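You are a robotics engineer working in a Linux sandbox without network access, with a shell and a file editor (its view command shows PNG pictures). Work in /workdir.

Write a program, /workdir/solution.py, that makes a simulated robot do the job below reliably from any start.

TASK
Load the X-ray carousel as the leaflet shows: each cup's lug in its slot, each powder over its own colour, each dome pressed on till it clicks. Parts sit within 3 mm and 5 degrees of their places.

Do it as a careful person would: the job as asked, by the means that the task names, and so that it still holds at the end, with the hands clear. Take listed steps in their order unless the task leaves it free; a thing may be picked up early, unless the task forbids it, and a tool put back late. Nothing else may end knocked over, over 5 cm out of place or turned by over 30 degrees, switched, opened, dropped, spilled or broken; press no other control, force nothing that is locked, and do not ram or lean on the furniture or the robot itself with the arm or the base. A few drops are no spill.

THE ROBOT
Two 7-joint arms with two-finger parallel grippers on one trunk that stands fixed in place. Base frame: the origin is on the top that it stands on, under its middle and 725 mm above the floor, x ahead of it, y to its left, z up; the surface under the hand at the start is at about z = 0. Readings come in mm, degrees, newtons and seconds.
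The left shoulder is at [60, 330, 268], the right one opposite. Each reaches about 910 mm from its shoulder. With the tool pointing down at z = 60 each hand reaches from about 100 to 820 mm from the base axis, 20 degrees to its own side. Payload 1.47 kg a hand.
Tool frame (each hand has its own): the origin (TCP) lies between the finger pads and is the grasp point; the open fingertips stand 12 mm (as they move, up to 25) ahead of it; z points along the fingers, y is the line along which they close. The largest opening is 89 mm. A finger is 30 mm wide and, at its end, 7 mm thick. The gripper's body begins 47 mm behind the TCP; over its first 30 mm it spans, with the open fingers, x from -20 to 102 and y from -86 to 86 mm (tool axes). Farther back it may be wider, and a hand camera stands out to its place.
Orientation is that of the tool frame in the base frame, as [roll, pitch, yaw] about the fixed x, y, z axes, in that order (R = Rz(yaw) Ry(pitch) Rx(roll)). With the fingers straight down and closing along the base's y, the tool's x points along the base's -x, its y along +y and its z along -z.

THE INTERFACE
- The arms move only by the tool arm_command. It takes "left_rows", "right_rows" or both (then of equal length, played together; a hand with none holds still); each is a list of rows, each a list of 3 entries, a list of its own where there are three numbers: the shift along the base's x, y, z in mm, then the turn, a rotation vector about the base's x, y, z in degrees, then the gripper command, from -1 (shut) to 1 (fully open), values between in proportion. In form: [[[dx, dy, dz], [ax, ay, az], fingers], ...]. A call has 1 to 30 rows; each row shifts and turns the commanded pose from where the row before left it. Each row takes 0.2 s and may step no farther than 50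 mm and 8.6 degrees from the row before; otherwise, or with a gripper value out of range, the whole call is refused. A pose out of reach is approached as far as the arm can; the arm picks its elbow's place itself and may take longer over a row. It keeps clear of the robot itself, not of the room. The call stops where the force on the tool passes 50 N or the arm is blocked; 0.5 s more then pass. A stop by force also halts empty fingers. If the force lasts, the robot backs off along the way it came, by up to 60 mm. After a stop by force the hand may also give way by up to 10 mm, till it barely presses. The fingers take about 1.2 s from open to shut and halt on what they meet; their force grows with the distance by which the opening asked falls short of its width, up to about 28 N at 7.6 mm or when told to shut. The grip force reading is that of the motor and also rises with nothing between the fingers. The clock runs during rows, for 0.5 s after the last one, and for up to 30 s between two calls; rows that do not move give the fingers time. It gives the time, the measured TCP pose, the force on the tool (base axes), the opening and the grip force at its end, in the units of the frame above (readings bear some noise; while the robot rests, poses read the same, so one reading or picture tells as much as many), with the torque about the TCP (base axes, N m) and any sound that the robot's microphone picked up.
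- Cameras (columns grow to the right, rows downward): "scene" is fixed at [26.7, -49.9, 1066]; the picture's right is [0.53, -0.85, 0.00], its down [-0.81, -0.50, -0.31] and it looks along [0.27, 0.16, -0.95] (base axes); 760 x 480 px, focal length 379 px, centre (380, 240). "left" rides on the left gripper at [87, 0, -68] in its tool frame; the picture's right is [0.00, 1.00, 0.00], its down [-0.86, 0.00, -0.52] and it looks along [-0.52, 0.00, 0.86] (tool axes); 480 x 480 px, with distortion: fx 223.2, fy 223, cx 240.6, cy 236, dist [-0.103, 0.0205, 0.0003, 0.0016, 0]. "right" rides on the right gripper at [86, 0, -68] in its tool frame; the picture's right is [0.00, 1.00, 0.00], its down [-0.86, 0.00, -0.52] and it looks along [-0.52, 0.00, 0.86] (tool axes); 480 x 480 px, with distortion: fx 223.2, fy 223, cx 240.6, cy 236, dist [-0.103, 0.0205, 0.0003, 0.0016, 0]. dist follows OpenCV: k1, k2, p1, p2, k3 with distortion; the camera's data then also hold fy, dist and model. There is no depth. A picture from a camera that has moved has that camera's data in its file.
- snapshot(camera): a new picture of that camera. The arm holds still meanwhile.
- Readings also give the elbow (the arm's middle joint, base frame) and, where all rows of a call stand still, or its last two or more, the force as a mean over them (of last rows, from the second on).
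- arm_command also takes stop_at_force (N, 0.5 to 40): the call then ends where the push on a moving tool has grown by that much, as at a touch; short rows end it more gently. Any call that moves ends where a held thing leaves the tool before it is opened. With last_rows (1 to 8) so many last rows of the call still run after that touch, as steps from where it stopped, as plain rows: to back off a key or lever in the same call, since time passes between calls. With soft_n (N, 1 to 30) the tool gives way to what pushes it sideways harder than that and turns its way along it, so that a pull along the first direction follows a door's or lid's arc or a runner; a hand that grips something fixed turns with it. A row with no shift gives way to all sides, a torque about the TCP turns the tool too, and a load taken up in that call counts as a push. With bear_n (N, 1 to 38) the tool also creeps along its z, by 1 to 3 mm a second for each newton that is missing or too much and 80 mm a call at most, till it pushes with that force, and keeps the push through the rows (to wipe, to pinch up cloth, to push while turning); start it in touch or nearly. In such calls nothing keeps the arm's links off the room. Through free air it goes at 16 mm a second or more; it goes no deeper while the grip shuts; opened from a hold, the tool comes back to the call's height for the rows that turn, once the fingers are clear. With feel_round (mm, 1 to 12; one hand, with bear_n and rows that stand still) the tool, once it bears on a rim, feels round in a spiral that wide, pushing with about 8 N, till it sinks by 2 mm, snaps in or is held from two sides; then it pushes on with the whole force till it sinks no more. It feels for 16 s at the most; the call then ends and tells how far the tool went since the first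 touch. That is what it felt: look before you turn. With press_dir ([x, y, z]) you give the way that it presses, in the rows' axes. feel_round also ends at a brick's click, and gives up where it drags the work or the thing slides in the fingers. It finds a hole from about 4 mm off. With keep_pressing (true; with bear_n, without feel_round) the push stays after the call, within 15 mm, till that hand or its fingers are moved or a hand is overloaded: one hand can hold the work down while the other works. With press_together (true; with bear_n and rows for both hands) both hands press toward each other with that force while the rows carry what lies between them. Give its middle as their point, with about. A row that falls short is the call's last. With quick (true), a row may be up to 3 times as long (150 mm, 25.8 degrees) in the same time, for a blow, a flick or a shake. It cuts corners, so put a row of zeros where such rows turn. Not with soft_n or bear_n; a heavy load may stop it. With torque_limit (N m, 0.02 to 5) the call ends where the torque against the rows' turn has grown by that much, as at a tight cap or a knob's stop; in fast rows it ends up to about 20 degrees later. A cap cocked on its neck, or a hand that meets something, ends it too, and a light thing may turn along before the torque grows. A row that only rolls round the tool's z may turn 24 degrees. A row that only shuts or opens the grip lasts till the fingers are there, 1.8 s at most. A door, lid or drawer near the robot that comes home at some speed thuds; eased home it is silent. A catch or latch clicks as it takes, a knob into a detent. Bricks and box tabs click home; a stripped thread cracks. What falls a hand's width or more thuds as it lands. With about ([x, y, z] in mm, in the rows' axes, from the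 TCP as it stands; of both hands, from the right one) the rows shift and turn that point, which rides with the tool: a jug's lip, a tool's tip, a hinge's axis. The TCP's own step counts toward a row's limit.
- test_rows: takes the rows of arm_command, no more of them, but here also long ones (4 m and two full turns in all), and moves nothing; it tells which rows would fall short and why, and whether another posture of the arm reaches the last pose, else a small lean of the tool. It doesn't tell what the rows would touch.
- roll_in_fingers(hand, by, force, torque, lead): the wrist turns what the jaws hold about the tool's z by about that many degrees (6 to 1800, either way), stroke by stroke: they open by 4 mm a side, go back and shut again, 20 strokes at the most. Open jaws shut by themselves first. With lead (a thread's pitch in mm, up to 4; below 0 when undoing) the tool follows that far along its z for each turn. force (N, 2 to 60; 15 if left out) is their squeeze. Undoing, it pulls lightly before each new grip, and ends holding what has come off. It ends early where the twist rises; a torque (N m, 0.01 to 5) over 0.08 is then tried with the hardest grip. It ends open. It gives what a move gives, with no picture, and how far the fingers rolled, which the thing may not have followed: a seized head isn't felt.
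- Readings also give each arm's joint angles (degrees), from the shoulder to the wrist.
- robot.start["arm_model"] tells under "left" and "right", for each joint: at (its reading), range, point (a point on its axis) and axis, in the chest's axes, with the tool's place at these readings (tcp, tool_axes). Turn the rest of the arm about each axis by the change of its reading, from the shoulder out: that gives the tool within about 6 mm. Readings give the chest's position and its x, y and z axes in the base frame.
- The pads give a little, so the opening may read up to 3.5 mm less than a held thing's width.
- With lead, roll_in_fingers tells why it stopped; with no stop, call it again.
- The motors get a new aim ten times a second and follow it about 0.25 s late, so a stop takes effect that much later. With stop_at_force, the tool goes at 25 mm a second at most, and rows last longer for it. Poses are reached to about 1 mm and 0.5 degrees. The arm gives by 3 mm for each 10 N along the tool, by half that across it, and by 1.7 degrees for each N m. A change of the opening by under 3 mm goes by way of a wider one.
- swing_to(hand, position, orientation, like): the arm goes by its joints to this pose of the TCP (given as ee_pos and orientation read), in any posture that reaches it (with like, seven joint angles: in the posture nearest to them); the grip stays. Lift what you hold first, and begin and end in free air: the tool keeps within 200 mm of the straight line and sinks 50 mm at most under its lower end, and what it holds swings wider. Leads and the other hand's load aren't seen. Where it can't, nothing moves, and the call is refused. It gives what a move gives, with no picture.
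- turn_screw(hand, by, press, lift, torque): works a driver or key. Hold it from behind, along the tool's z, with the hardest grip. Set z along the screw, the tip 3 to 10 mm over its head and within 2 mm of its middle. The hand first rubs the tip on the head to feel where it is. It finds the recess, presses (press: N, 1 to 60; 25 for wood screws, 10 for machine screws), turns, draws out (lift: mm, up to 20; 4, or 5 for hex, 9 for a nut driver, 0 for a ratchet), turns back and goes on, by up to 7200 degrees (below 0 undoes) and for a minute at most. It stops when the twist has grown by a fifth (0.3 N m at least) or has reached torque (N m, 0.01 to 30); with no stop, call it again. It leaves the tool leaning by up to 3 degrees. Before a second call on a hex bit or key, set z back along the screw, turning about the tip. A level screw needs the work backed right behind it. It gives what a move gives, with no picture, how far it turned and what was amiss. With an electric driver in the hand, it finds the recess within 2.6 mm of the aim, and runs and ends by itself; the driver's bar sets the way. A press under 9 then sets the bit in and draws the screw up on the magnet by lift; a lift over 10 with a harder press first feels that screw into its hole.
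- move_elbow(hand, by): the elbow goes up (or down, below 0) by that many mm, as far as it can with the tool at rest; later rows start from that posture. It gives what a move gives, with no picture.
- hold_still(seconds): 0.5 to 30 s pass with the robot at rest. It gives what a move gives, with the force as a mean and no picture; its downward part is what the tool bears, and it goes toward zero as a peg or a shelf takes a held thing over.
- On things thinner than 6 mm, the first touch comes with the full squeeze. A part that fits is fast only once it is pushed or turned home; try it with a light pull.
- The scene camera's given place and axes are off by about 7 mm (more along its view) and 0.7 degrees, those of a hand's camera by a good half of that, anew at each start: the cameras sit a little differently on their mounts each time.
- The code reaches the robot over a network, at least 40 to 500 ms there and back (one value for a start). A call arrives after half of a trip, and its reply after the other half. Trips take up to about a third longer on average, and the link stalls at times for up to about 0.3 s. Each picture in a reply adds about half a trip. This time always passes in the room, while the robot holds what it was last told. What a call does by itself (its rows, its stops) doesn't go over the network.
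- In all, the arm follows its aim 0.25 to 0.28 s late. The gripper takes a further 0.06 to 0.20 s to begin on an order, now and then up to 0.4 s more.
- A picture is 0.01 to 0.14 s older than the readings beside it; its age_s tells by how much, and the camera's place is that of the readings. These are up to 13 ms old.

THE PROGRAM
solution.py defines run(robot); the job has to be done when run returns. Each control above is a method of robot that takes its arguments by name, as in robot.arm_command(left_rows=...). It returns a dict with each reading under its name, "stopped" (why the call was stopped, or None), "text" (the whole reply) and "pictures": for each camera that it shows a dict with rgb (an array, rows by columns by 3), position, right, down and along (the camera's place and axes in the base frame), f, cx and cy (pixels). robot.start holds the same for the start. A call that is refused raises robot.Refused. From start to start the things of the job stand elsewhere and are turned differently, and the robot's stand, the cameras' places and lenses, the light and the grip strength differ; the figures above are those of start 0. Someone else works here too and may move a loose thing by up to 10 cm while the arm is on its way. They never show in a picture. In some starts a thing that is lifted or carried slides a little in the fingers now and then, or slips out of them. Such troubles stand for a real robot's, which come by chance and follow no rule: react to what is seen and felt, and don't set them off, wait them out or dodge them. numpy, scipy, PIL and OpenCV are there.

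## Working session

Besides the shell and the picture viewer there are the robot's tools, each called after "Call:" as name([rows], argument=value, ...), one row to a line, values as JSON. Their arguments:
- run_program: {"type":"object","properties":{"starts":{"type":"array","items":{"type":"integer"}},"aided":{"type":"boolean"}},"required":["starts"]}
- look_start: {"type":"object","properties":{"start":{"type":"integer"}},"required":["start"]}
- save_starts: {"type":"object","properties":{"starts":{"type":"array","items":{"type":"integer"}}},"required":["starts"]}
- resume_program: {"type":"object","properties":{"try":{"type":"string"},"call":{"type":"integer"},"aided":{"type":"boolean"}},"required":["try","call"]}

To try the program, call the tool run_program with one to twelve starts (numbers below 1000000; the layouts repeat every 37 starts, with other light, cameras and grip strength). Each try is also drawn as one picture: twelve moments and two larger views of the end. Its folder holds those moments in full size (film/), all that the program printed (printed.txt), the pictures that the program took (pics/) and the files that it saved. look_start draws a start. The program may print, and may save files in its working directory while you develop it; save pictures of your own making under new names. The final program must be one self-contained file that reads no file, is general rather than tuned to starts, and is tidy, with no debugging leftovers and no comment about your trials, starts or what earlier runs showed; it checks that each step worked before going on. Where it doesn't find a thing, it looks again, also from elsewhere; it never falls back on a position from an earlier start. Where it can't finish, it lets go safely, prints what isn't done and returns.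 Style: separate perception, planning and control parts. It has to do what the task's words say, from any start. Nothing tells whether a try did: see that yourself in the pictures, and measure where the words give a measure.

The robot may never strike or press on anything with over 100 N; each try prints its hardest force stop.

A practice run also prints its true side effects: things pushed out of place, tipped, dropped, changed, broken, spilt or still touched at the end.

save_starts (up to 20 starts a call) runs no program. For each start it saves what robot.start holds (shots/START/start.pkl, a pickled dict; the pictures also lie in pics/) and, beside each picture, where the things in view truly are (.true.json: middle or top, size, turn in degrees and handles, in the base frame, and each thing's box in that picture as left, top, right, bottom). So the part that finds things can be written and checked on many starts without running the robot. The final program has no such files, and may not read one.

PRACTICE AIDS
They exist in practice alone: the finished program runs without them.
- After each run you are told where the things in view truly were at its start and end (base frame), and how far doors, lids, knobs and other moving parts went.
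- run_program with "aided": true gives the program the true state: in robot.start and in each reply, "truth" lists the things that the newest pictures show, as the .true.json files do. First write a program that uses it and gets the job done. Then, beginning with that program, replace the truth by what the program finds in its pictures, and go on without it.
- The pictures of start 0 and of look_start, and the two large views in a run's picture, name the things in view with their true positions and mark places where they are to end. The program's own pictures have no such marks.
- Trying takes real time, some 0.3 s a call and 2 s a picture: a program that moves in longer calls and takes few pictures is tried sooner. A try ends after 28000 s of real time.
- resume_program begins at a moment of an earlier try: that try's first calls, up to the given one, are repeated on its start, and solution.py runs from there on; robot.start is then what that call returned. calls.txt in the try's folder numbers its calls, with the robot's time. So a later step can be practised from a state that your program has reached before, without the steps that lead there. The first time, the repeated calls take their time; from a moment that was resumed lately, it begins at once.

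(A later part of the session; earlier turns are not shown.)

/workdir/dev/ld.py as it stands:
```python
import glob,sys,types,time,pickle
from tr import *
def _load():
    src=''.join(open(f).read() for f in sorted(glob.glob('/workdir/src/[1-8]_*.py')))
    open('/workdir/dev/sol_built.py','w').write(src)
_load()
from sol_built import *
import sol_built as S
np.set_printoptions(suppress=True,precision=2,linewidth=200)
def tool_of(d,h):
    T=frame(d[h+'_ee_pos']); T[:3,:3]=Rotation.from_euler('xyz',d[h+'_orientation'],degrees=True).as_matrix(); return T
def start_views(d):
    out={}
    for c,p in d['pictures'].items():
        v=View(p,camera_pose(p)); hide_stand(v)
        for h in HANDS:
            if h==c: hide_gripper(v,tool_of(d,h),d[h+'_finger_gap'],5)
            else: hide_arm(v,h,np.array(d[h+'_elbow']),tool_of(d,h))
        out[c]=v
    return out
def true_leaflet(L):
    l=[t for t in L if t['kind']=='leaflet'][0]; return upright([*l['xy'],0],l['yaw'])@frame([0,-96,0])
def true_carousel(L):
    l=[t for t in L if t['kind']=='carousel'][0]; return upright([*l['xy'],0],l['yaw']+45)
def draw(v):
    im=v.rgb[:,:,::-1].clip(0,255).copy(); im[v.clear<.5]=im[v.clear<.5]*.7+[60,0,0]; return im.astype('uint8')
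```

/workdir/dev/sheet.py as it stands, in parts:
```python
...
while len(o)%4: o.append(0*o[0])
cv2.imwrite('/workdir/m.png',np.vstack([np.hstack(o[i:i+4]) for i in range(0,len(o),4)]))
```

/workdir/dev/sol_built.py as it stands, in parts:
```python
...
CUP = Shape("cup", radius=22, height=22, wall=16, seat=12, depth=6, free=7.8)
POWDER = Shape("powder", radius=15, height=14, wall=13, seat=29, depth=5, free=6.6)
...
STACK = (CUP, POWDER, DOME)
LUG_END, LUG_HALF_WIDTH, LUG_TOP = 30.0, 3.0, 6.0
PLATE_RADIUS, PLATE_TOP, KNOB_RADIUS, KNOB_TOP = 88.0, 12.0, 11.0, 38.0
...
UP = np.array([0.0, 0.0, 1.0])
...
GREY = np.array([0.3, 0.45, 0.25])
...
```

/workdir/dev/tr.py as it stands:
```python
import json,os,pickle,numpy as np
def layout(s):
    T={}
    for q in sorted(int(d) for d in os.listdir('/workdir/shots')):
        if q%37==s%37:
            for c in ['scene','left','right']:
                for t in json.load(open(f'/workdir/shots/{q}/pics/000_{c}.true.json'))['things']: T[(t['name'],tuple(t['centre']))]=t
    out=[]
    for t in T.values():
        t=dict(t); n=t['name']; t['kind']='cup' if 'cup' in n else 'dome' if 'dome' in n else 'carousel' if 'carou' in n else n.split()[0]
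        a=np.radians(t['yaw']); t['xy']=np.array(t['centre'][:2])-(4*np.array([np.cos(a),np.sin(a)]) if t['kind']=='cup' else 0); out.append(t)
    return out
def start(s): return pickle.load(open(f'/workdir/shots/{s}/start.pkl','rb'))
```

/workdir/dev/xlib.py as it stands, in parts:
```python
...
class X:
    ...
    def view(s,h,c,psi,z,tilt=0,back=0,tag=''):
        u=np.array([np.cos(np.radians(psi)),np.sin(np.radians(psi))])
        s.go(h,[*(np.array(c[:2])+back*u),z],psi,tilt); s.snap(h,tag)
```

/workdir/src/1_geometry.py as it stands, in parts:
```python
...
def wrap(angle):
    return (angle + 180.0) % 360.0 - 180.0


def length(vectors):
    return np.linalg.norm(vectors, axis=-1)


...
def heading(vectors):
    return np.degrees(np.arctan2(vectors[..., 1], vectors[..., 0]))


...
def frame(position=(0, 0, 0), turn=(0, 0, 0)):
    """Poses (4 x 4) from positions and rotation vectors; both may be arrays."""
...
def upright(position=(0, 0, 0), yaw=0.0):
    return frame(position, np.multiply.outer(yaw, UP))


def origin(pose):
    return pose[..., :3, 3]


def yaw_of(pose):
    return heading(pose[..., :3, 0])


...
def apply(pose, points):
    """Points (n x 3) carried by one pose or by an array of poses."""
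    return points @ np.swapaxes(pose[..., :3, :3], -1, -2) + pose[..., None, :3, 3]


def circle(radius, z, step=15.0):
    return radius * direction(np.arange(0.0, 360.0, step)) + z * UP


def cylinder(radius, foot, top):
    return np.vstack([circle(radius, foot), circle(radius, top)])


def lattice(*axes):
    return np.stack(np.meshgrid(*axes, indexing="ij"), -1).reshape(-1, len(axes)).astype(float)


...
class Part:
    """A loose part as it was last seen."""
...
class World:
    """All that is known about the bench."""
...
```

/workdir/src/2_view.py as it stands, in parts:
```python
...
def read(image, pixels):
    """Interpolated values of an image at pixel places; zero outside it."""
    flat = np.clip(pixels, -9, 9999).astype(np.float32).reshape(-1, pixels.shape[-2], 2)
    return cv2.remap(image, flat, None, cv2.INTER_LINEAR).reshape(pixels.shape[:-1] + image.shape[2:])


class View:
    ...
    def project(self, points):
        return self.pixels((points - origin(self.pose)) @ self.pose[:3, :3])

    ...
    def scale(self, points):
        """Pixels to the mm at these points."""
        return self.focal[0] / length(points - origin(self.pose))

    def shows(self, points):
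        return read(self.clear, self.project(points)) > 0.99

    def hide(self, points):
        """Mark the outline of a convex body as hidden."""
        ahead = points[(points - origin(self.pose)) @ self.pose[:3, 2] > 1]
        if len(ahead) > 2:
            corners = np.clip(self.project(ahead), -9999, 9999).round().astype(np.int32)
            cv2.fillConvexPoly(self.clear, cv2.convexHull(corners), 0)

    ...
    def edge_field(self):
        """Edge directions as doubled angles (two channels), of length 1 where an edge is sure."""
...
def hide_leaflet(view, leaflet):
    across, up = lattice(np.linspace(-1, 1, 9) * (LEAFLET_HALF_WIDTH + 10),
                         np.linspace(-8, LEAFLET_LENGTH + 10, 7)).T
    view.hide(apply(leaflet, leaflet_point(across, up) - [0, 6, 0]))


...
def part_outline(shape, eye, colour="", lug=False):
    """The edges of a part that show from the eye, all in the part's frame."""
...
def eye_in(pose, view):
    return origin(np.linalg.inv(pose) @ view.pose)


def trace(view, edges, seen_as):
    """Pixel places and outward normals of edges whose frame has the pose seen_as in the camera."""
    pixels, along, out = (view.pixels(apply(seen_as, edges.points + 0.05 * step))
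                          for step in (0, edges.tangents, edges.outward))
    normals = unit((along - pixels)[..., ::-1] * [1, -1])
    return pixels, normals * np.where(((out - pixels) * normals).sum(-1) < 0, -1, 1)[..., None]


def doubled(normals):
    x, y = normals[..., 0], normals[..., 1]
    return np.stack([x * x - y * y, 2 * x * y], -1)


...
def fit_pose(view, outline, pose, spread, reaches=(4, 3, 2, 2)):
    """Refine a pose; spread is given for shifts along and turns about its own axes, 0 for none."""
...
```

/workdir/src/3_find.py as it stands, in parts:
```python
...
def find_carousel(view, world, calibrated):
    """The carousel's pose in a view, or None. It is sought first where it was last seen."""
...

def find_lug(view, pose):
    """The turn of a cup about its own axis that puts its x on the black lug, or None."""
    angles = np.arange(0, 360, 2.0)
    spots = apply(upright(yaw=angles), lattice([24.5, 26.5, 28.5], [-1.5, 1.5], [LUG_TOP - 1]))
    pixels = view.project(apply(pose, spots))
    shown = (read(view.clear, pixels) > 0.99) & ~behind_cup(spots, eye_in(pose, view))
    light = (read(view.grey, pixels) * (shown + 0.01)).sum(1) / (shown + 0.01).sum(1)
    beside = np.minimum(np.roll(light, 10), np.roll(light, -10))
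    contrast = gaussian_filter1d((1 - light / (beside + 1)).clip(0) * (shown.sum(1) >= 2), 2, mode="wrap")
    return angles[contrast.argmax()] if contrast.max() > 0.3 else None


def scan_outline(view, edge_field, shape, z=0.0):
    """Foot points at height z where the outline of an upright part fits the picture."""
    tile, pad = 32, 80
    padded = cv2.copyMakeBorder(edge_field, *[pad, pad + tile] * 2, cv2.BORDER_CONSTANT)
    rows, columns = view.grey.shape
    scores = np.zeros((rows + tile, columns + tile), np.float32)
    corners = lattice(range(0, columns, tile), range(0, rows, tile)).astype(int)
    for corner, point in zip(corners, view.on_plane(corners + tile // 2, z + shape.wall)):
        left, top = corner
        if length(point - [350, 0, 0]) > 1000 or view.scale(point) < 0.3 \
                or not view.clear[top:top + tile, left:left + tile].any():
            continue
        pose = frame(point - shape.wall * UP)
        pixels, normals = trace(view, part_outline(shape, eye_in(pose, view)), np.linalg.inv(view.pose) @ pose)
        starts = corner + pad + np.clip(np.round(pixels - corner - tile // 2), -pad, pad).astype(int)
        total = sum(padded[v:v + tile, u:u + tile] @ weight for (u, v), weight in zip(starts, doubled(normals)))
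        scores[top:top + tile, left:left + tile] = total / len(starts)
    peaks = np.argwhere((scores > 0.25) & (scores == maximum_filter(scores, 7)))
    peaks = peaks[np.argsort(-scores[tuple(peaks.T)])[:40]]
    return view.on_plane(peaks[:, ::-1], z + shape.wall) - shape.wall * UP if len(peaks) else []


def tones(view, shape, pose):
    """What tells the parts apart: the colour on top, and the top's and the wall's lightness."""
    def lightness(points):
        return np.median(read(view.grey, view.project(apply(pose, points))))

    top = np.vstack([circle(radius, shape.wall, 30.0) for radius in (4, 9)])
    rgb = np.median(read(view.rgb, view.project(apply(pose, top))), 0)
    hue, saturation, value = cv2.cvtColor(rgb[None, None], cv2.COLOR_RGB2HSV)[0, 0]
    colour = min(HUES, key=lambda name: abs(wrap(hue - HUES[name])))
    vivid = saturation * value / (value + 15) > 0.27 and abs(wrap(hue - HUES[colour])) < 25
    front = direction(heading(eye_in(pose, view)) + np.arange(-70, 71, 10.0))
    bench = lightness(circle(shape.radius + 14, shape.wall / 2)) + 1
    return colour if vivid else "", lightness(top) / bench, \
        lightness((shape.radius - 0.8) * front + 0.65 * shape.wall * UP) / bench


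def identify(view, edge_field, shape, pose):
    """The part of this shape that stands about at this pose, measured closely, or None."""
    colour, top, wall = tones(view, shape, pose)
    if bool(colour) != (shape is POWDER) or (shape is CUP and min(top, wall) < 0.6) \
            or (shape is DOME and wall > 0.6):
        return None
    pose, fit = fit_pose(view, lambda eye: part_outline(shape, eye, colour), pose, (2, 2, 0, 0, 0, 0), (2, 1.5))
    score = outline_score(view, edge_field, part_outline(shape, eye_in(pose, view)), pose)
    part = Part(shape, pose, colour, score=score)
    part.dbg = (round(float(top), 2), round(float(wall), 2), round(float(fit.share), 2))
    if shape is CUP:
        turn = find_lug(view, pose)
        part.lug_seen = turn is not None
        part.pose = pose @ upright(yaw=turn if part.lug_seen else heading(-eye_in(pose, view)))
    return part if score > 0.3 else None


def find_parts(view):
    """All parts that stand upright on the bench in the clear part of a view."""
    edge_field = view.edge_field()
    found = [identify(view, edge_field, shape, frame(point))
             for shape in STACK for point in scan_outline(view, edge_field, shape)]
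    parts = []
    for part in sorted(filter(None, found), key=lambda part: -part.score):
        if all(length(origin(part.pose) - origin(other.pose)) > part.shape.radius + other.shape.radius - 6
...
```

```bash
cd /workdir/dev; cat > t2.py <<'EOF'
from ld import *
import sys
rows=[]
for s in range(int(sys.argv[1]),int(sys.argv[2])):
    d=start(s); vs=start_views(d); L=layout(s)
    P=[t for t in L if t['kind'] in ('cup','dome','red','blue','green','yellow')]
    for c,v in vs.items():
        hide_leaflet(v,true_leaflet(L)); car=find_carousel(v,World(),False)
        if car is None: car=true_carousel(L)
        v.hide(apply(car,cylinder(PLATE_RADIUS+3,0,PLATE_TOP)))
        t0=time.time(); parts=find_parts(v); dt=time.time()-t0
        used=set()
        for p in parts:
            k=p.colour or p.shape.name
            ds=[length(t['xy']-origin(p.pose)[:2]) for t in P]; i=int(np.argmin(ds))
            ok=ds[i]<45 and P[i]['kind']==k
            if ok: used.add(i)
            rows.append(dict(s=s,c=c,k=k,ok=ok,near=P[i]['kind'],d=ds[i],score=p.score,dbg=p.dbg,xy=origin(p.pose)[:2],px=v.project(origin(p.pose)+8*UP),lug=(wrap(yaw_of(p.pose)-P[i]['yaw']) if p.lug_seen else None),scale=v.scale(origin(p.pose)),dt=dt))
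        for i,t in enumerate(P):
            pos=np.array([*t['xy'],0])
            sh=v.shows(pos+circle(22 if t['kind'] in('cup','dome') else 15,10)).mean()
            if i not in used and sh>.5: rows.append(dict(s=s,c=c,k=t['kind'],ok=None,shown=sh,xy=t['xy'],px=v.project(pos+8*UP),scale=v.scale(pos)))
pickle.dump(rows,open(f'/tmp/t2_{sys.argv[1]}.pkl','wb'))
EOF
cat > t2b.py <<'EOF'
from ld import *
rows=pickle.load(open('/tmp/t2_0.pkl','rb'))+pickle.load(open('/tmp/t2_20.pkl','rb'))
for cam in ('scene','hand'):
  for kind in ('cup','dome','pow'):
    R=[r for r in rows if (r['c']=='scene')==(cam=='scene') and (r['k']==kind or kind=='pow' and r['k'] not in('cup','dome'))]
    T=[r for r in R if r['ok']]; F=[r for r in R if r['ok']==False]; M=[r for r in R if r['ok'] is None]
    print(cam,kind,'true',len(T),'false',len(F),'miss',len(M),'missfull',sum(r['shown']>.99 for r in M))
    print('   T score',np.percentile([r['score'] for r in T],[0,2,10,50]),'err',np.percentile([r['d'] for r in T],[50,90,100]),'dbg',np.percentile([r['dbg'] for r in T],[0,2,50,98,100],axis=0).T.tolist())
    if F: print('   F score',np.sort([r['score'] for r in F])[::-1][:15])
    if kind=='cup': l=[r['lug'] for r in T]; print('   lug none',sum(x is None for x in l),np.percentile(np.abs([x for x in l if x is not None]),[50,90,95,100]))
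print('dt',np.percentile([r['dt'] for r in rows if 'dt' in r],[50,100]))
def sheet(R,name):
    o=[]
    for r in R[:60]:
        im=start(r['s'])['pictures'][r['c']]['rgb'][:,:,::-1]; c=cv2.getRectSubPix(im,(64,64),tuple(map(float,r['px']))); c=cv2.resize(c,(128,128),interpolation=cv2.INTER_CUBIC)
        cv2.putText(c,f"{r['s']}{r['c'][0]} {r['k']} {r.get('score',r.get('shown')):.2f}",(1,10),0,.38,(0,255,255),1); o.append(c)
    while len(o)%10: o.append(0*o[0])
    cv2.imwrite(name,np.vstack([np.hstack(o[i:i+10]) for i in range(0,len(o),10)]))
sheet(sorted([r for r in rows if r['ok']==False],key=lambda r:-r['score'])[:30]+sorted([r for r in rows if r['ok'] is None],key=lambda r:-r['shown'])[:30],'/workdir/m.png')
EOF
python3 -c "import ld"; (OMP_NUM_THREADS=1 python3 t2.py 0 20 & sleep 2; OMP_NUM_THREADS=1 python3 t2.py 20 40; wait); python3 t2b.py
```

```text
scene cup true 124 false 99 miss 11 missfull 10
   T score [0.33 0.35 0.48 0.58] err [11.01 22.56 44.23] dbg [[0.62, 0.7292, 0.92, 1.3439999999999992, 1.58], [0.61, 0.62, 0.72, 0.9507999999999998, 0.99], [0.5, 0.5692, 0.75, 0.9453999999999999, 0.97]]
   F score [0.91 0.85 0.81 0.81 0.52 0.51 0.49 0.48 0.48 0.47 0.47 0.47 0.46 0.46 0.46]
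   lug none 59 [ 5.  13.  13.8 17. ]
scene dome true 110 false 51 miss 10 missfull 8
   T score [0.3  0.47 0.78 0.92] err [12.16 28.22 44.55] dbg [[0.28, 0.3626, 0.74, 0.8482, 0.89], [0.08, 0.1118, 0.21, 0.45819999999999994, 0.58], [0.24, 0.8, 0.98, 1.0, 1.0]]
   F score [0.75 0.75 0.73 0.6  0.5  0.48 0.46 0.46 0.45 0.43 0.43 0.42 0.41 0.41 0.41]
scene pow true 121 false 5 miss 6 missfull 4
   T score [0.4  0.47 0.6  0.74] err [11.55 24.43 42.92] dbg [[0.2, 0.41200000000000003, 0.64, 0.98, 0.99], [0.14, 0.192, 0.71, 1.2519999999999998, 1.34], [0.21, 0.42, 0.67, 0.98, 1.0]]
   F score [0.67 0.63 0.6  0.58 0.47]
hand cup true 140 false 141 miss 17 missfull 14
   T score [0.31 0.37 0.46 0.64] err [ 6.18 10.99 42.7 ] dbg [[0.6, 0.669, 0.93, 1.6254, 1.72], [0.61, 0.62, 0.69, 1.2009999999999998, 1.3], [0.4, 0.4278, 0.69, 0.8644, 0.92]]
   F score [0.93 0.92 0.91 0.85 0.83 0.82 0.76 0.75 0.74 0.72 0.72 0.68 0.67 0.64 0.63]
   lug none 59 [ 3. 11. 12. 25.]
hand dome true 123 false 14 miss 17 missfull 9
   T score [0.52 0.63 0.86 0.94] err [ 4.41  8.17 17.92] dbg [[0.6, 0.6444, 0.76, 0.8412000000000001, 0.89], [0.12, 0.13, 0.27, 0.5656, 0.58], [0.1, 0.3972, 0.93, 1.0, 1.0]]
   F score [0.87 0.71 0.68 0.65 0.57 0.49 0.47 0.42 0.41 0.4  0.39 0.38 0.32 0.31]
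hand pow true 149 false 12 miss 0 missfull 0
   T score [0.4  0.45 0.57 0.78] err [ 5.09  8.8  21.81] dbg [[0.34, 0.49, 0.62, 0.9904, 74.29], [0.24, 0.2796, 0.59, 1.1108, 151.85], [0.05, 0.226, 0.74, 1.0, 1.0]]
   F score [0.55 0.5  0.45 0.45 0.44 0.42 0.41 0.4  0.38 0.37 0.33 0.31]
dt [0.58 1.04]
```

View /workdir/m.png

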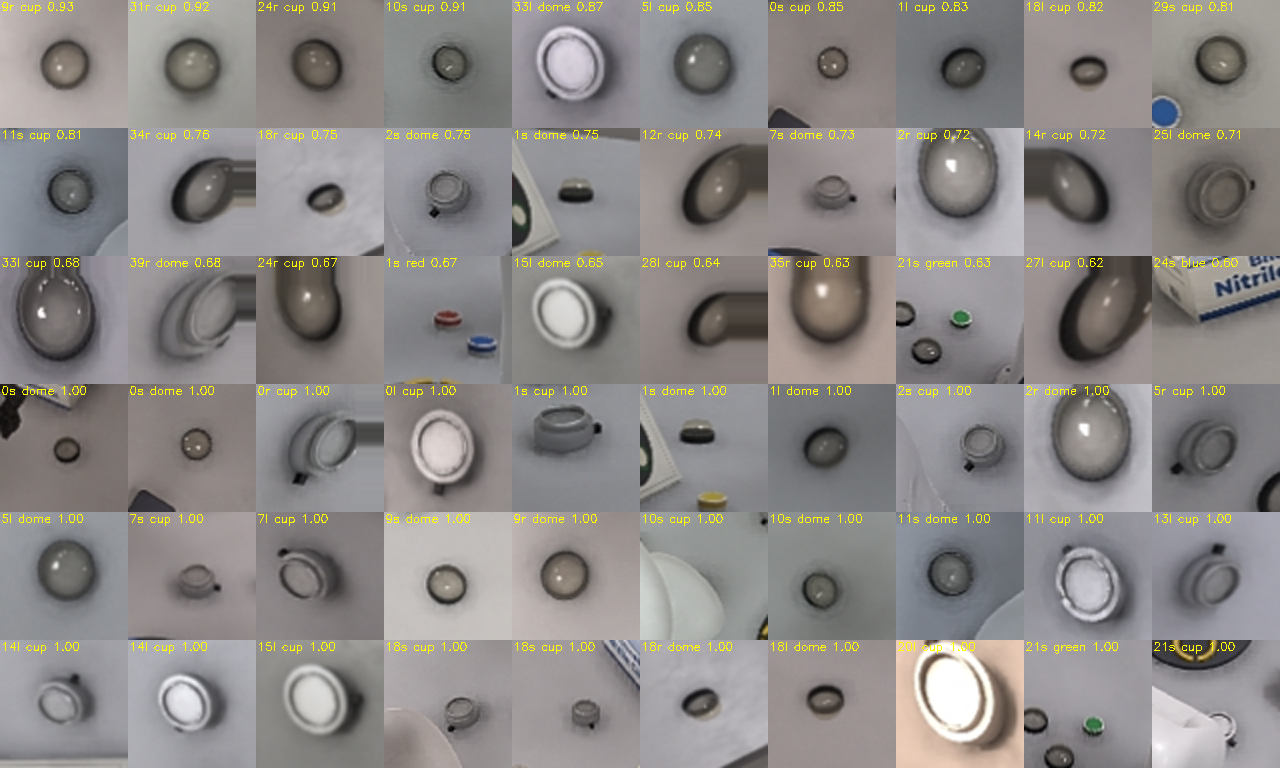

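```bash
cd /workdir/dev; cat > t3.py <<'EOF'
from ld import *
import sys
def kind(n): return 'cup' if 'cup' in n else 'dome' if 'dome' in n else 'powder' if 'powder' in n else 'x'
rows=[]
for s in range(int(sys.argv[1]),int(sys.argv[2])):
    d=start(s); vs=start_views(d); L=layout(s)
    for c,v in vs.items():
        B=[t for t in json.load(open(f'/workdir/shots/{s}/pics/000_{c}.true.json'))['things'] if 'box' in t and kind(t['name'])!='x']
        hide_leaflet(v,true_leaflet(L)); car=find_carousel(v,World(),False)
        if car is None: car=true_carousel(L)
        v.hide(apply(car,cylinder(PLATE_RADIUS+3,0,PLATE_TOP)))
        ef=v.edge_field()
        for shape in STACK:
            for pt in scan_outline(v,ef,shape):
                px=v.project(pt+shape.height/2*UP); lab=None;t0=None
                for t in B:
                    b=np.array(t['box']); ce=(b[:2]+b[2:])/2
                    if length(ce-px)<0.2*(b[2:]-b[:2]).min()+1: lab=kind(t['name']);t0=t
                    elif lab is None and length(ce-px)<0.6*(b[2:]-b[:2]).max(): lab='near'
                rows.append(dict(s=s,c=c,shape=shape.name,pt=pt,lab=lab,t=t0,car=car))
pickle.dump(rows,open(f'/tmp/t3_{sys.argv[1]}.pkl','wb'))
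EOF
(OMP_NUM_THREADS=1 python3 t3.py 0 20 & sleep 2; OMP_NUM_THREADS=1 python3 t3.py 20 40; wait)
python3 - <<'EOF'
import pickle,collections,json
rows=pickle.load(open('/tmp/t3_0.pkl','rb'))+pickle.load(open('/tmp/t3_20.pkl','rb'))
print(collections.Counter((r['shape'],r['lab']) for r in rows))
print(json.load(open('/workdir/shots/0/pics/000_scene.true.json'))['things'][:3])
EOF
```

```text
Counter({('powder', None): 2513, ('dome', None): 1982, ('cup', None): 1119, ('powder', 'near'): 446, ('dome', 'cup'): 439, ('cup', 'cup'): 386, ('powder', 'cup'): 347, ('dome', 'dome'): 315, ('dome', 'powder'): 304, ('cup', 'powder'): 278, ('cup', 'dome'): 275, ('powder', 'powder'): 270, ('powder', 'dome'): 265, ('cup', 'near'): 165, ('dome', 'near'): 130})
[{'name': 'sample carousel', 'centre': [272.0, 173.0, 19.0], 'size': [176.0, 176.0, 38.0], 'yaw': -142.0, 'tilt': 0, 'foot_top_z': [0.0, 38.0], 'box': [332, 219, 392, 276]}, {'name': 'blue powder sample', 'centre': [320.0, -86.0, 7.0], 'size': [30.0, 30.0, 14.0], 'yaw': -103.0, 'tilt': 0, 'foot_top_z': [0.0, 14.0], 'box': [441, 272, 453, 283]}, {'name': 'sample cup', 'centre': [358.0, 371.0, 11.0], 'size': [52.0, 44.0, 22.0], 'yaw': -8.0, 'tilt': 0, 'foot_top_z': [0.0, 22.0], 'box': [314, 186, 329, 201]}]
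```

```bash
cd /workdir/dev; cat > t4.py <<'EOF'
from ld import *
import itertools
rows=pickle.load(open(f'/tmp/t3_{sys.argv[1]}.pkl','rb'))
SH={s.name:s for s in STACK}
def feats(view,ef,shape,pose):
    colour,_,_=tones(view,shape,pose)
    if bool(colour)!=(shape is POWDER): return None
    pose,fit=fit_pose(view,lambda eye: part_outline(shape,eye,colour),pose,(2,2,0,0,0,0),(2,1.5))
    eye=eye_in(pose,view); E=part_outline(shape,eye)
    px,n=trace(view,E,np.linalg.inv(view.pose)@pose); sup=(read(ef,px)*doubled(n)).sum(-1)
    sector=((heading(n)+180)//60).astype(int)%6
    sec=np.bincount(sector,sup,6)/np.maximum(np.bincount(sector,None,6),1)
    rgb=lambda pts: read(view.rgb,view.project(apply(pose,pts)))+2
    top=np.median(rgb(np.vstack([circle(r,shape.height-8 if shape is not POWDER else 14,30.) for r in (4,9)])),0)
    around=rgb(circle(shape.radius+14,shape.wall/2)); bench=np.median(around,0)
    l=np.log(top/bench)
    ring=np.min([rgb(circle(r,z))@GREY for r,z in ((21,10),(21.5,7),(21.5,3.5))],0)/(bench@GREY)
    clut=np.median(length(read(ef,view.project(apply(pose,circle(shape.radius+14,shape.wall/2))))))
    pa=view.project(apply(pose,circle(shape.radius+14,shape.wall/2)))
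    return dict(score=sup.mean(),sec=np.sort(sec)[:2].mean(),warm=l[0]-l[2],top=l.mean(),ring=np.percentile(ring,70),clut=clut,shown=read(view.clear,px).mean(),share=fit.share,bench=np.log(bench.mean()/np.percentile(view.grey,60)),spread=np.subtract(*np.percentile(np.log(around@GREY),[80,30])),scale=view.scale(origin(pose)),px=view.project(origin(pose)+8*UP),pose=pose,colour=colour)
out=[]
for (s,c),g in itertools.groupby(rows,lambda r:(r['s'],r['c'])):
    g=list(g); v=start_views(start(s))[c]; hide_leaflet(v,true_leaflet(layout(s))); v.hide(apply(g[0]['car'],cylinder(PLATE_RADIUS+3,0,PLATE_TOP))); ef=v.edge_field()
    for r in g:
        f=feats(v,ef,SH[r['shape']],frame(r['pt']))
        if f: out.append({**r,**f})
pickle.dump(out,open(f'/tmp/t4_{sys.argv[1]}.pkl','wb'))
EOF
(OMP_NUM_THREADS=1 python3 t4.py 0 & sleep 2; OMP_NUM_THREADS=1 python3 t4.py 20; wait)
cat > t4b.py <<'EOF'
import pickle,numpy as np,cv2
R=pickle.load(open('/tmp/t4_0.pkl','rb'))+pickle.load(open('/tmp/t4_20.pkl','rb'))
C={'cup':(0,160,0),'dome':(255,0,0),'powder':(0,160,255),None:(0,0,255),'near':(200,0,200)}
def plot(rows,x,y,xr,yr,title):
    im=np.full((330,330,3),255,'uint8')
    for k in range(11): cv2.line(im,(k*30+15,15),(k*30+15,315),(230,)*3); cv2.line(im,(15,k*30+15),(315,k*30+15),(230,)*3)
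    for r in rows:
        cv2.circle(im,(int(15+300*np.clip((r[x]-xr[0])/(xr[1]-xr[0]),0,1)),int(315-300*np.clip((r[y]-yr[0])/(yr[1]-yr[0]),0,1))),1,C[r['lab']],-1)
    cv2.putText(im,f'{title} {x}{xr} {y}{yr}',(3,11),0,.4,(0,0,0)); return im
o=[]
for sh in ('cup','dome','powder'):
    rows=[r for r in R if r['shape']==sh and r['shown']>.7]
    o.append(np.hstack([plot(rows,'score','sec',(0,1),(-.2,.8),sh),plot(rows,'warm','ring',(-.2,.3),(0,1.5),sh),plot(rows,'clut','spread',(0,1),(0,1),sh),plot(rows,'bench','top',(-1.5,1),(-1,1),sh)]))
cv2.imwrite('/workdir/m.png',np.vstack(o))
EOF
python3 t4b.py
```

```text
(no output)
```

View /workdir/m.png

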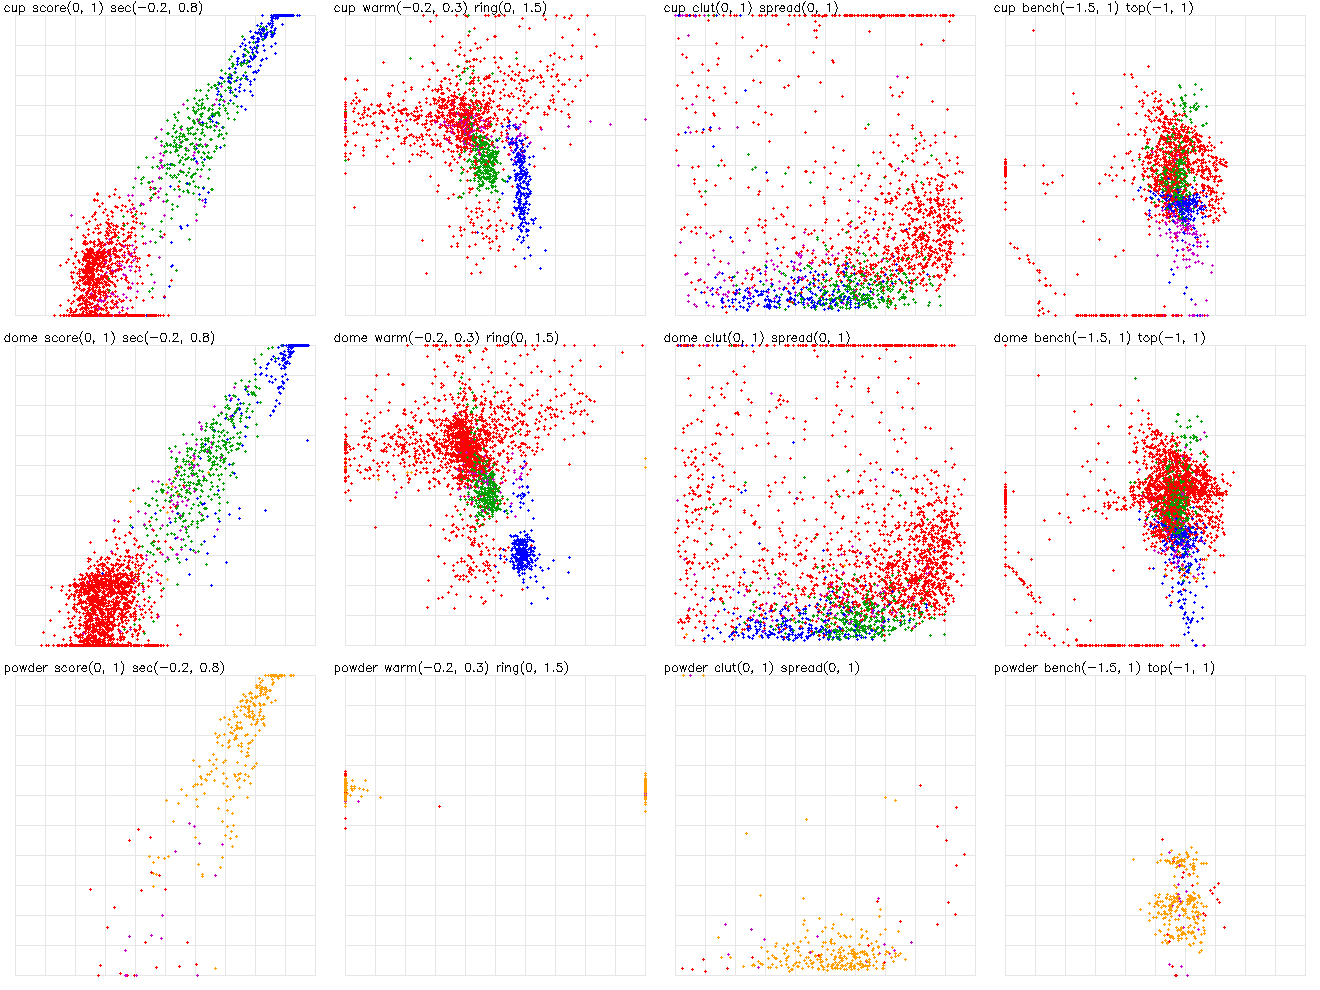

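```bash
cd /workdir; python3 - <<'EOF'
s=open('src/3_find.py').read()
i=s.index('def tones(')
s=s[:i]+'''def tones(view, shape, pose):
    """The colour on top of a part, if any, and whether it has a dome's dark rim and amber glass."""
    def rgb(*circles):
        return read(view.rgb, view.project(apply(pose, np.array([circle(*size) for size in circles])))) + 2

    top = np.median(rgb((4, 15), (9, 15)), (0, 1))
    bench = np.median(rgb((shape.radius + 14, shape.wall / 2)), (0, 1))
    hue, saturation, value = cv2.cvtColor(top[None, None], cv2.COLOR_RGB2HSV)[0, 0]
    colour = min(HUES, key=lambda name: abs(wrap(hue - HUES[name])))
    vivid = saturation * value / (value + 15) > 0.27 and abs(wrap(hue - HUES[colour])) < 25
    lightness = np.percentile((rgb((21, 10), (21.5, 7), (21.5, 3.5)) @ GREY).min(0), 70) / (bench @ GREY)
    amber = np.log(top / bench) @ [1, 0, -1]
    return colour if vivid else "", lightness - 3 * amber < 0.41


def roundness(view, edge_field, shape, pose):
    """How well (up to 1) the picture's edges follow the least supported third of a part's outline."""
    pixels, normals = trace(view, part_outline(shape, eye_in(pose, view)), np.linalg.inv(view.pose) @ pose)
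    support = (read(edge_field, pixels) * doubled(normals)).sum(-1)
    sectors = (heading(normals) // 60).astype(int) % 6
    return np.sort(np.bincount(sectors, support, 6) / np.maximum(np.bincount(sectors, None, 6), 1))[:2].mean()


def identify(view, edge_field, shape, pose):
    """The part of this shape that stands about at this pose, measured closely, or None."""
    colour, _ = tones(view, shape, pose)
    if bool(colour) != (shape is POWDER):
        return None
    pose, _ = fit_pose(view, lambda eye: part_outline(shape, eye, colour), pose, (2, 2, 0, 0, 0, 0), (3, 2, 1.5))
    part = Part(shape, pose, colour, score=roundness(view, edge_field, shape, pose))
    if part.score < (0.12 if colour else 0.2) or (not colour and tones(view, shape, pose)[1] != (shape is DOME)):
        return None
    if shape is CUP:
        turn = find_lug(view, pose)
        part.lug_seen = turn is not None
        part.pose = pose @ upright(yaw=turn if part.lug_seen else heading(-eye_in(pose, view)))
    return part


def find_parts(view):
    """All parts that stand upright on the bench in the clear part of a view."""
    edge_field = view.edge_field()
    found = [identify(view, edge_field, shape, frame(point))
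             for shape in STACK for point in scan_outline(view, edge_field, shape)]
    parts = []
    for part in sorted(filter(None, found), key=lambda part: (part.shape is CUP, -part.score)):
        if all(length(origin(part.pose) - origin(other.pose)) > part.shape.radius + other.shape.radius - 6
               for other in parts):
            parts.append(part)
    return parts


'''
open('src/3_find.py','w').write(s)
s=open('dev/t2.py').read().replace('dbg=p.dbg,','').replace('ds[i]<45','ds[i]<60'); open('dev/t2.py','w').write(s)
s=open('dev/t2b.py').read().replace(""",'dbg',np.percentile([r['dbg'] for r in T],[0,2,50,98,100],axis=0).T.tolist()""",''); open('dev/t2b.py','w').write(s)
EOF
cd dev; python3 -c "import ld"; (OMP_NUM_THREADS=1 python3 t2.py 0 20 & sleep 2; OMP_NUM_THREADS=1 python3 t2.py 20 40; wait); python3 t2b.py
```

```text
scene cup true 117 false 2 miss 14 missfull 8
   T score [0.2  0.21 0.25 0.37] err [11.05 23.4  44.06]
   F score [0.59 0.25]
   lug none 50 [ 3.  11.8 13.7 17. ]
scene dome true 107 false 1 miss 11 missfull 5
   T score [0.24 0.38 0.67 0.82] err [11.57 25.69 44.56]
   F score [0.22]
scene pow true 115 false 1 miss 11 missfull 7
   T score [0.13 0.18 0.28 0.6 ] err [11.47 24.53 46.5 ]
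   F score [0.25]
hand cup true 133 false 13 miss 14 missfull 5
   T score [0.21 0.22 0.29 0.46] err [ 5.48  9.92 21.14]
   F score [0.69 0.58 0.43 0.42 0.4  0.35 0.24 0.23 0.21 0.21 0.21 0.21 0.2 ]
   lug none 51 [ 2.5  8.9 11.  14. ]
hand dome true 130 false 0 miss 10 missfull 1
   T score [0.24 0.41 0.64 0.85] err [ 4.48  8.45 17.91]
hand pow true 139 false 3 miss 7 missfull 0
   T score [0.13 0.15 0.4  0.69] err [ 5.03  8.72 15.59]
   F score [0.27 0.25 0.16]
dt [0.65 1.18]
```

View /workdir/m.png

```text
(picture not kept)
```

```bash
cd /workdir; python3 - <<'EOF'
s=open('src/3_find.py').read()
s=s.replace('''    colour, _ = tones(view, shape, pose)
    if bool(colour) != (shape is POWDER):
        return None
''','''    colour, _ = tones(view, shape, pose)
    if bool(colour) != (shape is POWDER) or view.shows(apply(pose, circle(shape.radius, shape.wall))).mean() < 0.85:
        return None
''')
s=s.replace('''    return angles[contrast.argmax()] if contrast.max() > 0.3 else None''','''    find_lug.c=contrast.max()
    return angles[contrast.argmax()] if contrast.max() > 0.0 else None''')
open('src/3_find.py','w').write(s)
EOF
cd dev; cat > t5.py <<'EOF'
from ld import *
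import itertools
rows=[r for r in pickle.load(open(f'/tmp/t4_0.pkl','rb'))+pickle.load(open(f'/tmp/t4_20.pkl','rb')) if r['shape']=='cup'==r['lab'] and r['sec']>.2 and r['shown']>.9]
o=[]
for (s,c),g in itertools.groupby(rows,lambda r:(r['s'],r['c'])):
    v=start_views(start(s))[c]
    for r in g:
        a=find_lug(v,r['pose']); o.append((find_lug.c,abs(wrap((a or 0)-r['t']['yaw'])),r['scale']))
o=np.array(o)
for lo,hi in zip([0,.05,.1,.15,.2,.25,.3],[.05,.1,.15,.2,.25,.3,1]):
    m=(o[:,0]>=lo)&(o[:,0]<hi); print(lo,m.sum(),(o[m,1]>20).sum())
EOF
python3 t5.py
```

```text
0 32 28
0.05 38 27
0.1 22 10
0.15 24 4
0.2 11 1
0.25 14 0
0.3 172 2
```

```bash
cd /workdir/dev; cat >> ld.py <<'EOF'

def crop(v,px,half,size,items=(),text=''):
    k=size/(2*half); M=np.array([[k,0,size/2-k*px[0]],[0,k,size/2-k*px[1]]])
    im=cv2.warpAffine(v.rgb[:,:,::-1].copy(),M,(size,size),flags=cv2.INTER_CUBIC); im=(255*(im.clip(0,255)/255)**.75).astype('uint8')
    for pts,col in items:
        for p in v.project(pts)@M[:,:2].T+M[:,2]: cv2.circle(im,(int(p[0]*16),int(p[1]*16)),12,col,-1,cv2.LINE_AA,4)
    cv2.putText(im,text,(2,11),0,.4,(0,255,255),1); return im
def save_sheet(o,n,name='/workdir/m.png'):
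    o=list(o)
    while len(o)%n: o.append(0*o[0])
    cv2.imwrite(name,np.vstack([np.hstack(o[i:i+n]) for i in range(0,len(o),n)]))
EOF
cat > t5.py <<'EOF'
from ld import *
import itertools
rows=[r for r in pickle.load(open(f'/tmp/t4_0.pkl','rb'))+pickle.load(open(f'/tmp/t4_20.pkl','rb')) if r['shape']=='cup'==r['lab'] and r['sec']>.2 and r['shown']>.9]
o=[]
for (s,c),g in itertools.groupby(rows,lambda r:(r['s'],r['c'])):
    v=start_views(start(s))[c]; seen=set()
    for r in sorted(g,key=lambda r:-r['sec']):
        if tuple(r['t']['centre']) in seen: continue
        seen.add(tuple(r['t']['centre']))
        a=find_lug(v,r['pose'])
        if find_lug.c<.2: 
            P=r['pose']@upright(yaw=r['t']['yaw'])
            o.append(crop(v,r['px'],45*r['scale'],160,[(apply(P,part_outline(CUP,eye_in(P,v),lug=True).points[::2]),(0,0,255))],f'{s}{c[0]} {find_lug.c:.2f}'))
print(len(o)); save_sheet(o[:40],8)
EOF
python3 t5.py
```

```text
84
```

View /workdir/m.png

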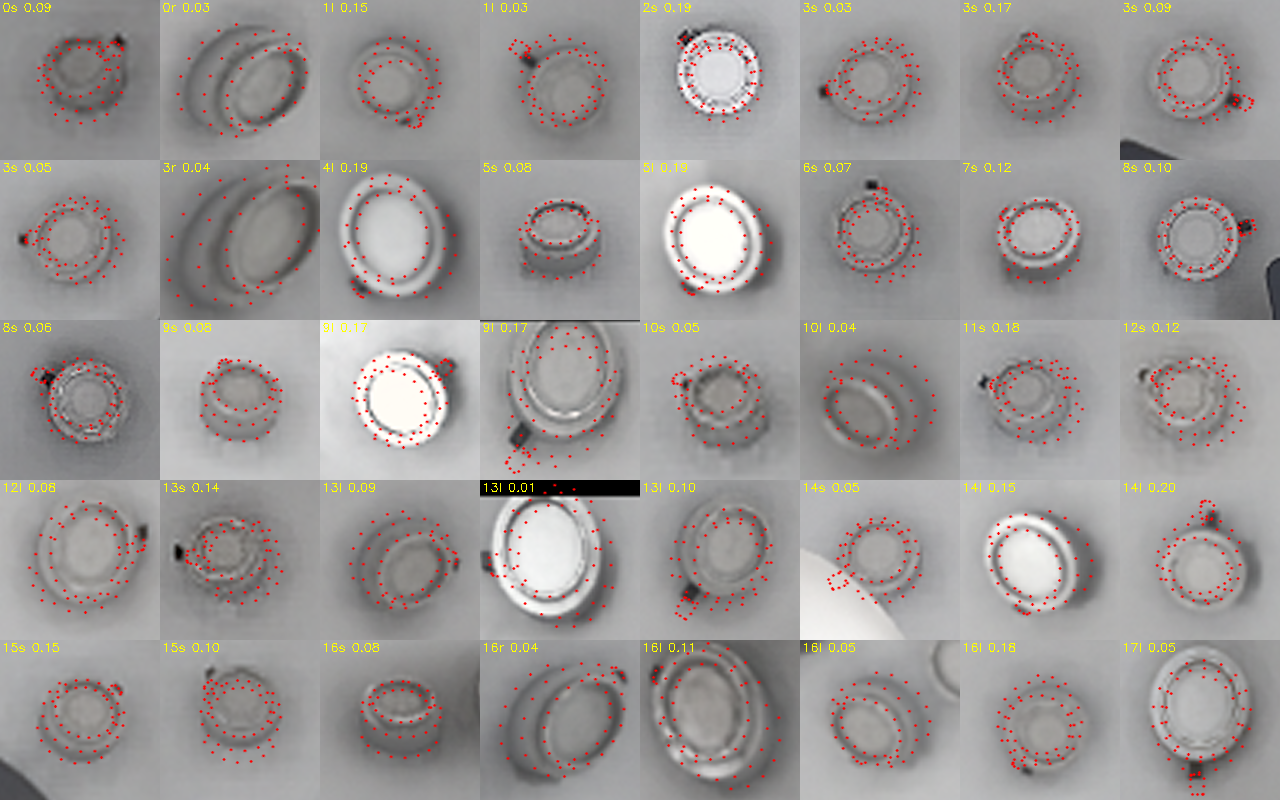

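```bash
cd /workdir; python3 - <<'EOF'
s=open('src/3_find.py').read()
i=s.index('def find_lug('); j=s.index('def scan_outline')
s=s[:i]+'''def find_lug(view, pose):
    """The turn of a cup about its own axis that puts its x on the black lug, or None."""
    angles = np.arange(0, 360, 2.0)
    spots = apply(upright(yaw=angles), lattice(np.arange(22, 34, 1.0), [0], [LUG_TOP - 2]))
    pixels = view.project(apply(pose, spots))
    shown = (read(view.clear, pixels) > 0.99).all(1)
    light = gaussian_filter1d(gaussian_filter1d(read(view.grey, pixels), 1.2, axis=1).min(1), 2, mode="wrap")
    beside = np.minimum(np.roll(light, 10), np.roll(light, -10))
    contrast = (1 - light / (beside + 1)) * shown
    find_lug.c=contrast.max()
    return angles[contrast.argmax()] if contrast.max() > 0.0 else None


'''+s[j:]
open('src/3_find.py','w').write(s)
EOF
cd dev; cat > t5a.py <<'EOF'
from ld import *
import itertools
rows=[r for r in pickle.load(open(f'/tmp/t4_0.pkl','rb'))+pickle.load(open(f'/tmp/t4_20.pkl','rb')) if r['shape']=='cup'==r['lab'] and r['sec']>.2 and r['shown']>.9]
o=[]
for (s,c),g in itertools.groupby(rows,lambda r:(r['s'],r['c'])):
    v=start_views(start(s))[c]
    for r in g:
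        a=find_lug(v,r['pose']); o.append((find_lug.c,abs(wrap((a or 0)-r['t']['yaw'])),r['scale']))
o=np.array(o)
for lo,hi in zip([0,.05,.1,.15,.2,.25,.3],[.05,.1,.15,.2,.25,.3,1]):
    m=(o[:,0]>=lo)&(o[:,0]<hi); print(lo,m.sum(),(o[m,1]>20).sum())
EOF
python3 t5a.py
python3 - <<'EOF'
import pickle
for r in ['004_start3','005_start3','006_start3','007_start40','007_start77']:
    S=pickle.load(open(f'/workdir/runs/{r}/shots.pkl','rb'))
    print(r,[(i,s['tag'],s['cam'][0],int(s['last'].get(s['cam']+'_ee_pos',[0,0,0])[2]),int(s['last'].get(s['cam']+'_finger_gap',0))) for i,s in enumerate(S)])
EOF
```

```text
0 3 3
0.05 21 16
0.1 17 11
0.15 11 5
0.2 12 1
0.25 7 0
0.3 242 6
004_start3 [(0, 'car', 'r', 69, 88), (1, 'car', 'r', 121, 88), (2, 'car', 'r', 70, 88), (3, 'car', 'r', 70, 88), (4, 'car', 'r', 150, 88), (5, 'car', 'r', 69, 88), (6, 'car', 'r', 79, 88), (7, 'blue', 'r', 102, 88), (8, 'blue', 'r', 20, 88), (9, 'blue', 'r', 22, 88), (10, 'dome', 'r', 100, 88), (11, 'dome', 'r', 20, 88), (12, 'leaf', 'r', 230, 88), (13, 'leaf', 'r', 228, 88), (14, 'cup', 'l', 99, 88), (15, 'cup', 'l', 24, 88), (16, 'cup', 'l', 25, 88), (17, 'cup', 'l', 44, 88), (18, 'cup', 'l', 45, 88), (19, 'cup', 'l', 25, 88)]
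005_start3 [(0, 'm', 'r', 59, 88), (1, 'm', 'r', 59, 88), (2, 'm', 'r', 60, 88), (3, 'm', 'r', 60, 88), (4, 'm', 'r', 60, 88), (5, 'm', 'r', 59, 88), (6, 'm', 'r', 40, 88), (7, 'm', 'r', 60, 88), (8, 'gap89', 'r', 60, 88), (9, 'gap60', 'r', 32, 60), (10, 'gap44', 'r', 41, 44), (11, 'gap30', 'r', 43, 30), (12, 'gap0', 'r', 44, 0), (13, 'truth', 's', 0, 0), (14, 'car', 'r', 121, 64), (15, 'car', 'r', 79, 64), (16, 'car', 'r', 120, 64), (17, 'truth', 's', 0, 0), (18, 'cup', 'r', 68, 64), (19, 'cup', 'r', 30, 64), (20, 'cupheld', 'r', 30, 44), (21, 'cupheld', 'r', 91, 44), (22, 'cupover', 'r', 55, 44), (23, 'cupin', 'r', 47, 44), (24, 'truth', 's', 0, 0), (25, 'cupdone', 'r', 97, 55), (26, 'truth', 's', 0, 0), (27, 'truth', 's', 0, 0), (28, 'pow', 'r', 89, 55), (29, 'pow', 'r', 32, 55), (30, 'powheld', 'r', 32, 30), (31, 'powover', 'r', 69, 30), (32, 'powin', 'r', 65, 30), (33, 'truth', 's', 0, 0), (34, 'powdone', 'r', 116, 59), (35, 'truth', 's', 0, 0), (36, 'truth', 's', 0, 0), (37, 'dome', 'r', 89, 59), (38, 'dome', 'r', 24, 59), (39, 'domeheld', 'r', 25, 43), (40, 'domeover', 'r', 70, 0), (41, 'domein', 'r', 67, 0), (42, 'truth', 's', 0, 0), (43, 'domepressed', 'r', 67, 0), (44, 'truth', 's', 0, 0), (45, 'domedone', 'r', 106, 60), (46, 'truth', 's', 0, 0)]
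006_start3 [(0, 'held', 'r', 63, 43), (1, 'held', 'r', 63, 0), (2, 'truth', 's', 0, 0), (3, 'held', 'r', 63, 43), (4, 'held', 'r', 64, 43), (5, 'truth', 's', 0, 0), (6, 'held', 'r', 68, 43), (7, 'held', 'r', 67, 43), (8, 'truth', 's', 0, 0), (9, 'held', 'r', 67, 43), (10, 'held', 'r', 68, 43), (11, 'truth', 's', 0, 0), (12, 'held', 'r', 66, 43), (13, 'held', 'r', 64, 43), (14, 'truth', 's', 0, 0), (15, 'held', 'r', 65, 43), (16, 'held', 'r', 64, 43), (17, 'domeover', 'r', 70, 43), (18, 'domein', 'r', 52, 43), (19, 'truth', 's', 0, 0), (20, 'domepressed', 'r', 49, 44), (21, 'truth', 's', 0, 0), (22, 'domedone', 'r', 86, 59), (23, 'truth', 's', 0, 0)]
007_start40 [(0, 'truth', 's', 0, 0), (1, 'held', 'r', 30, 44), (2, 'truth', 's', 0, 0), (3, 'held', 'r', 44, 0), (4, 'truth', 's', 0, 0), (5, 'truth', 's', 0, 0), (6, 'truth', 's', 0, 0), (7, 'held', 'r', 33, 29), (8, 'held', 'r', 50, 29), (9, 'truth', 's', 0, 0), (10, 'truth', 's', 0, 0), (11, 'truth', 's', 0, 0), (12, 'held', 'r', 28, 43), (13, 'held', 'r', 48, 43), (14, 'truth', 's', 0, 0)]
007_start77 [(0, 'truth', 's', 0, 0), (1, 'held', 'r', 31, 43), (2, 'truth', 's', 0, 0), (3, 'held', 'r', 51, 43), (4, 'truth', 's', 0, 0), (5, 'truth', 's', 0, 0), (6, 'truth', 's', 0, 0), (7, 'held', 'r', 32, 29), (8, 'held', 'r', 70, 29), (9, 'truth', 's', 0, 0), (10, 'truth', 's', 0, 0), (11, 'truth', 's', 0, 0), (12, 'held', 'r', 28, 43), (13, 'held', 'r', 63, 43), (14, 'truth', 's', 0, 0)]
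```

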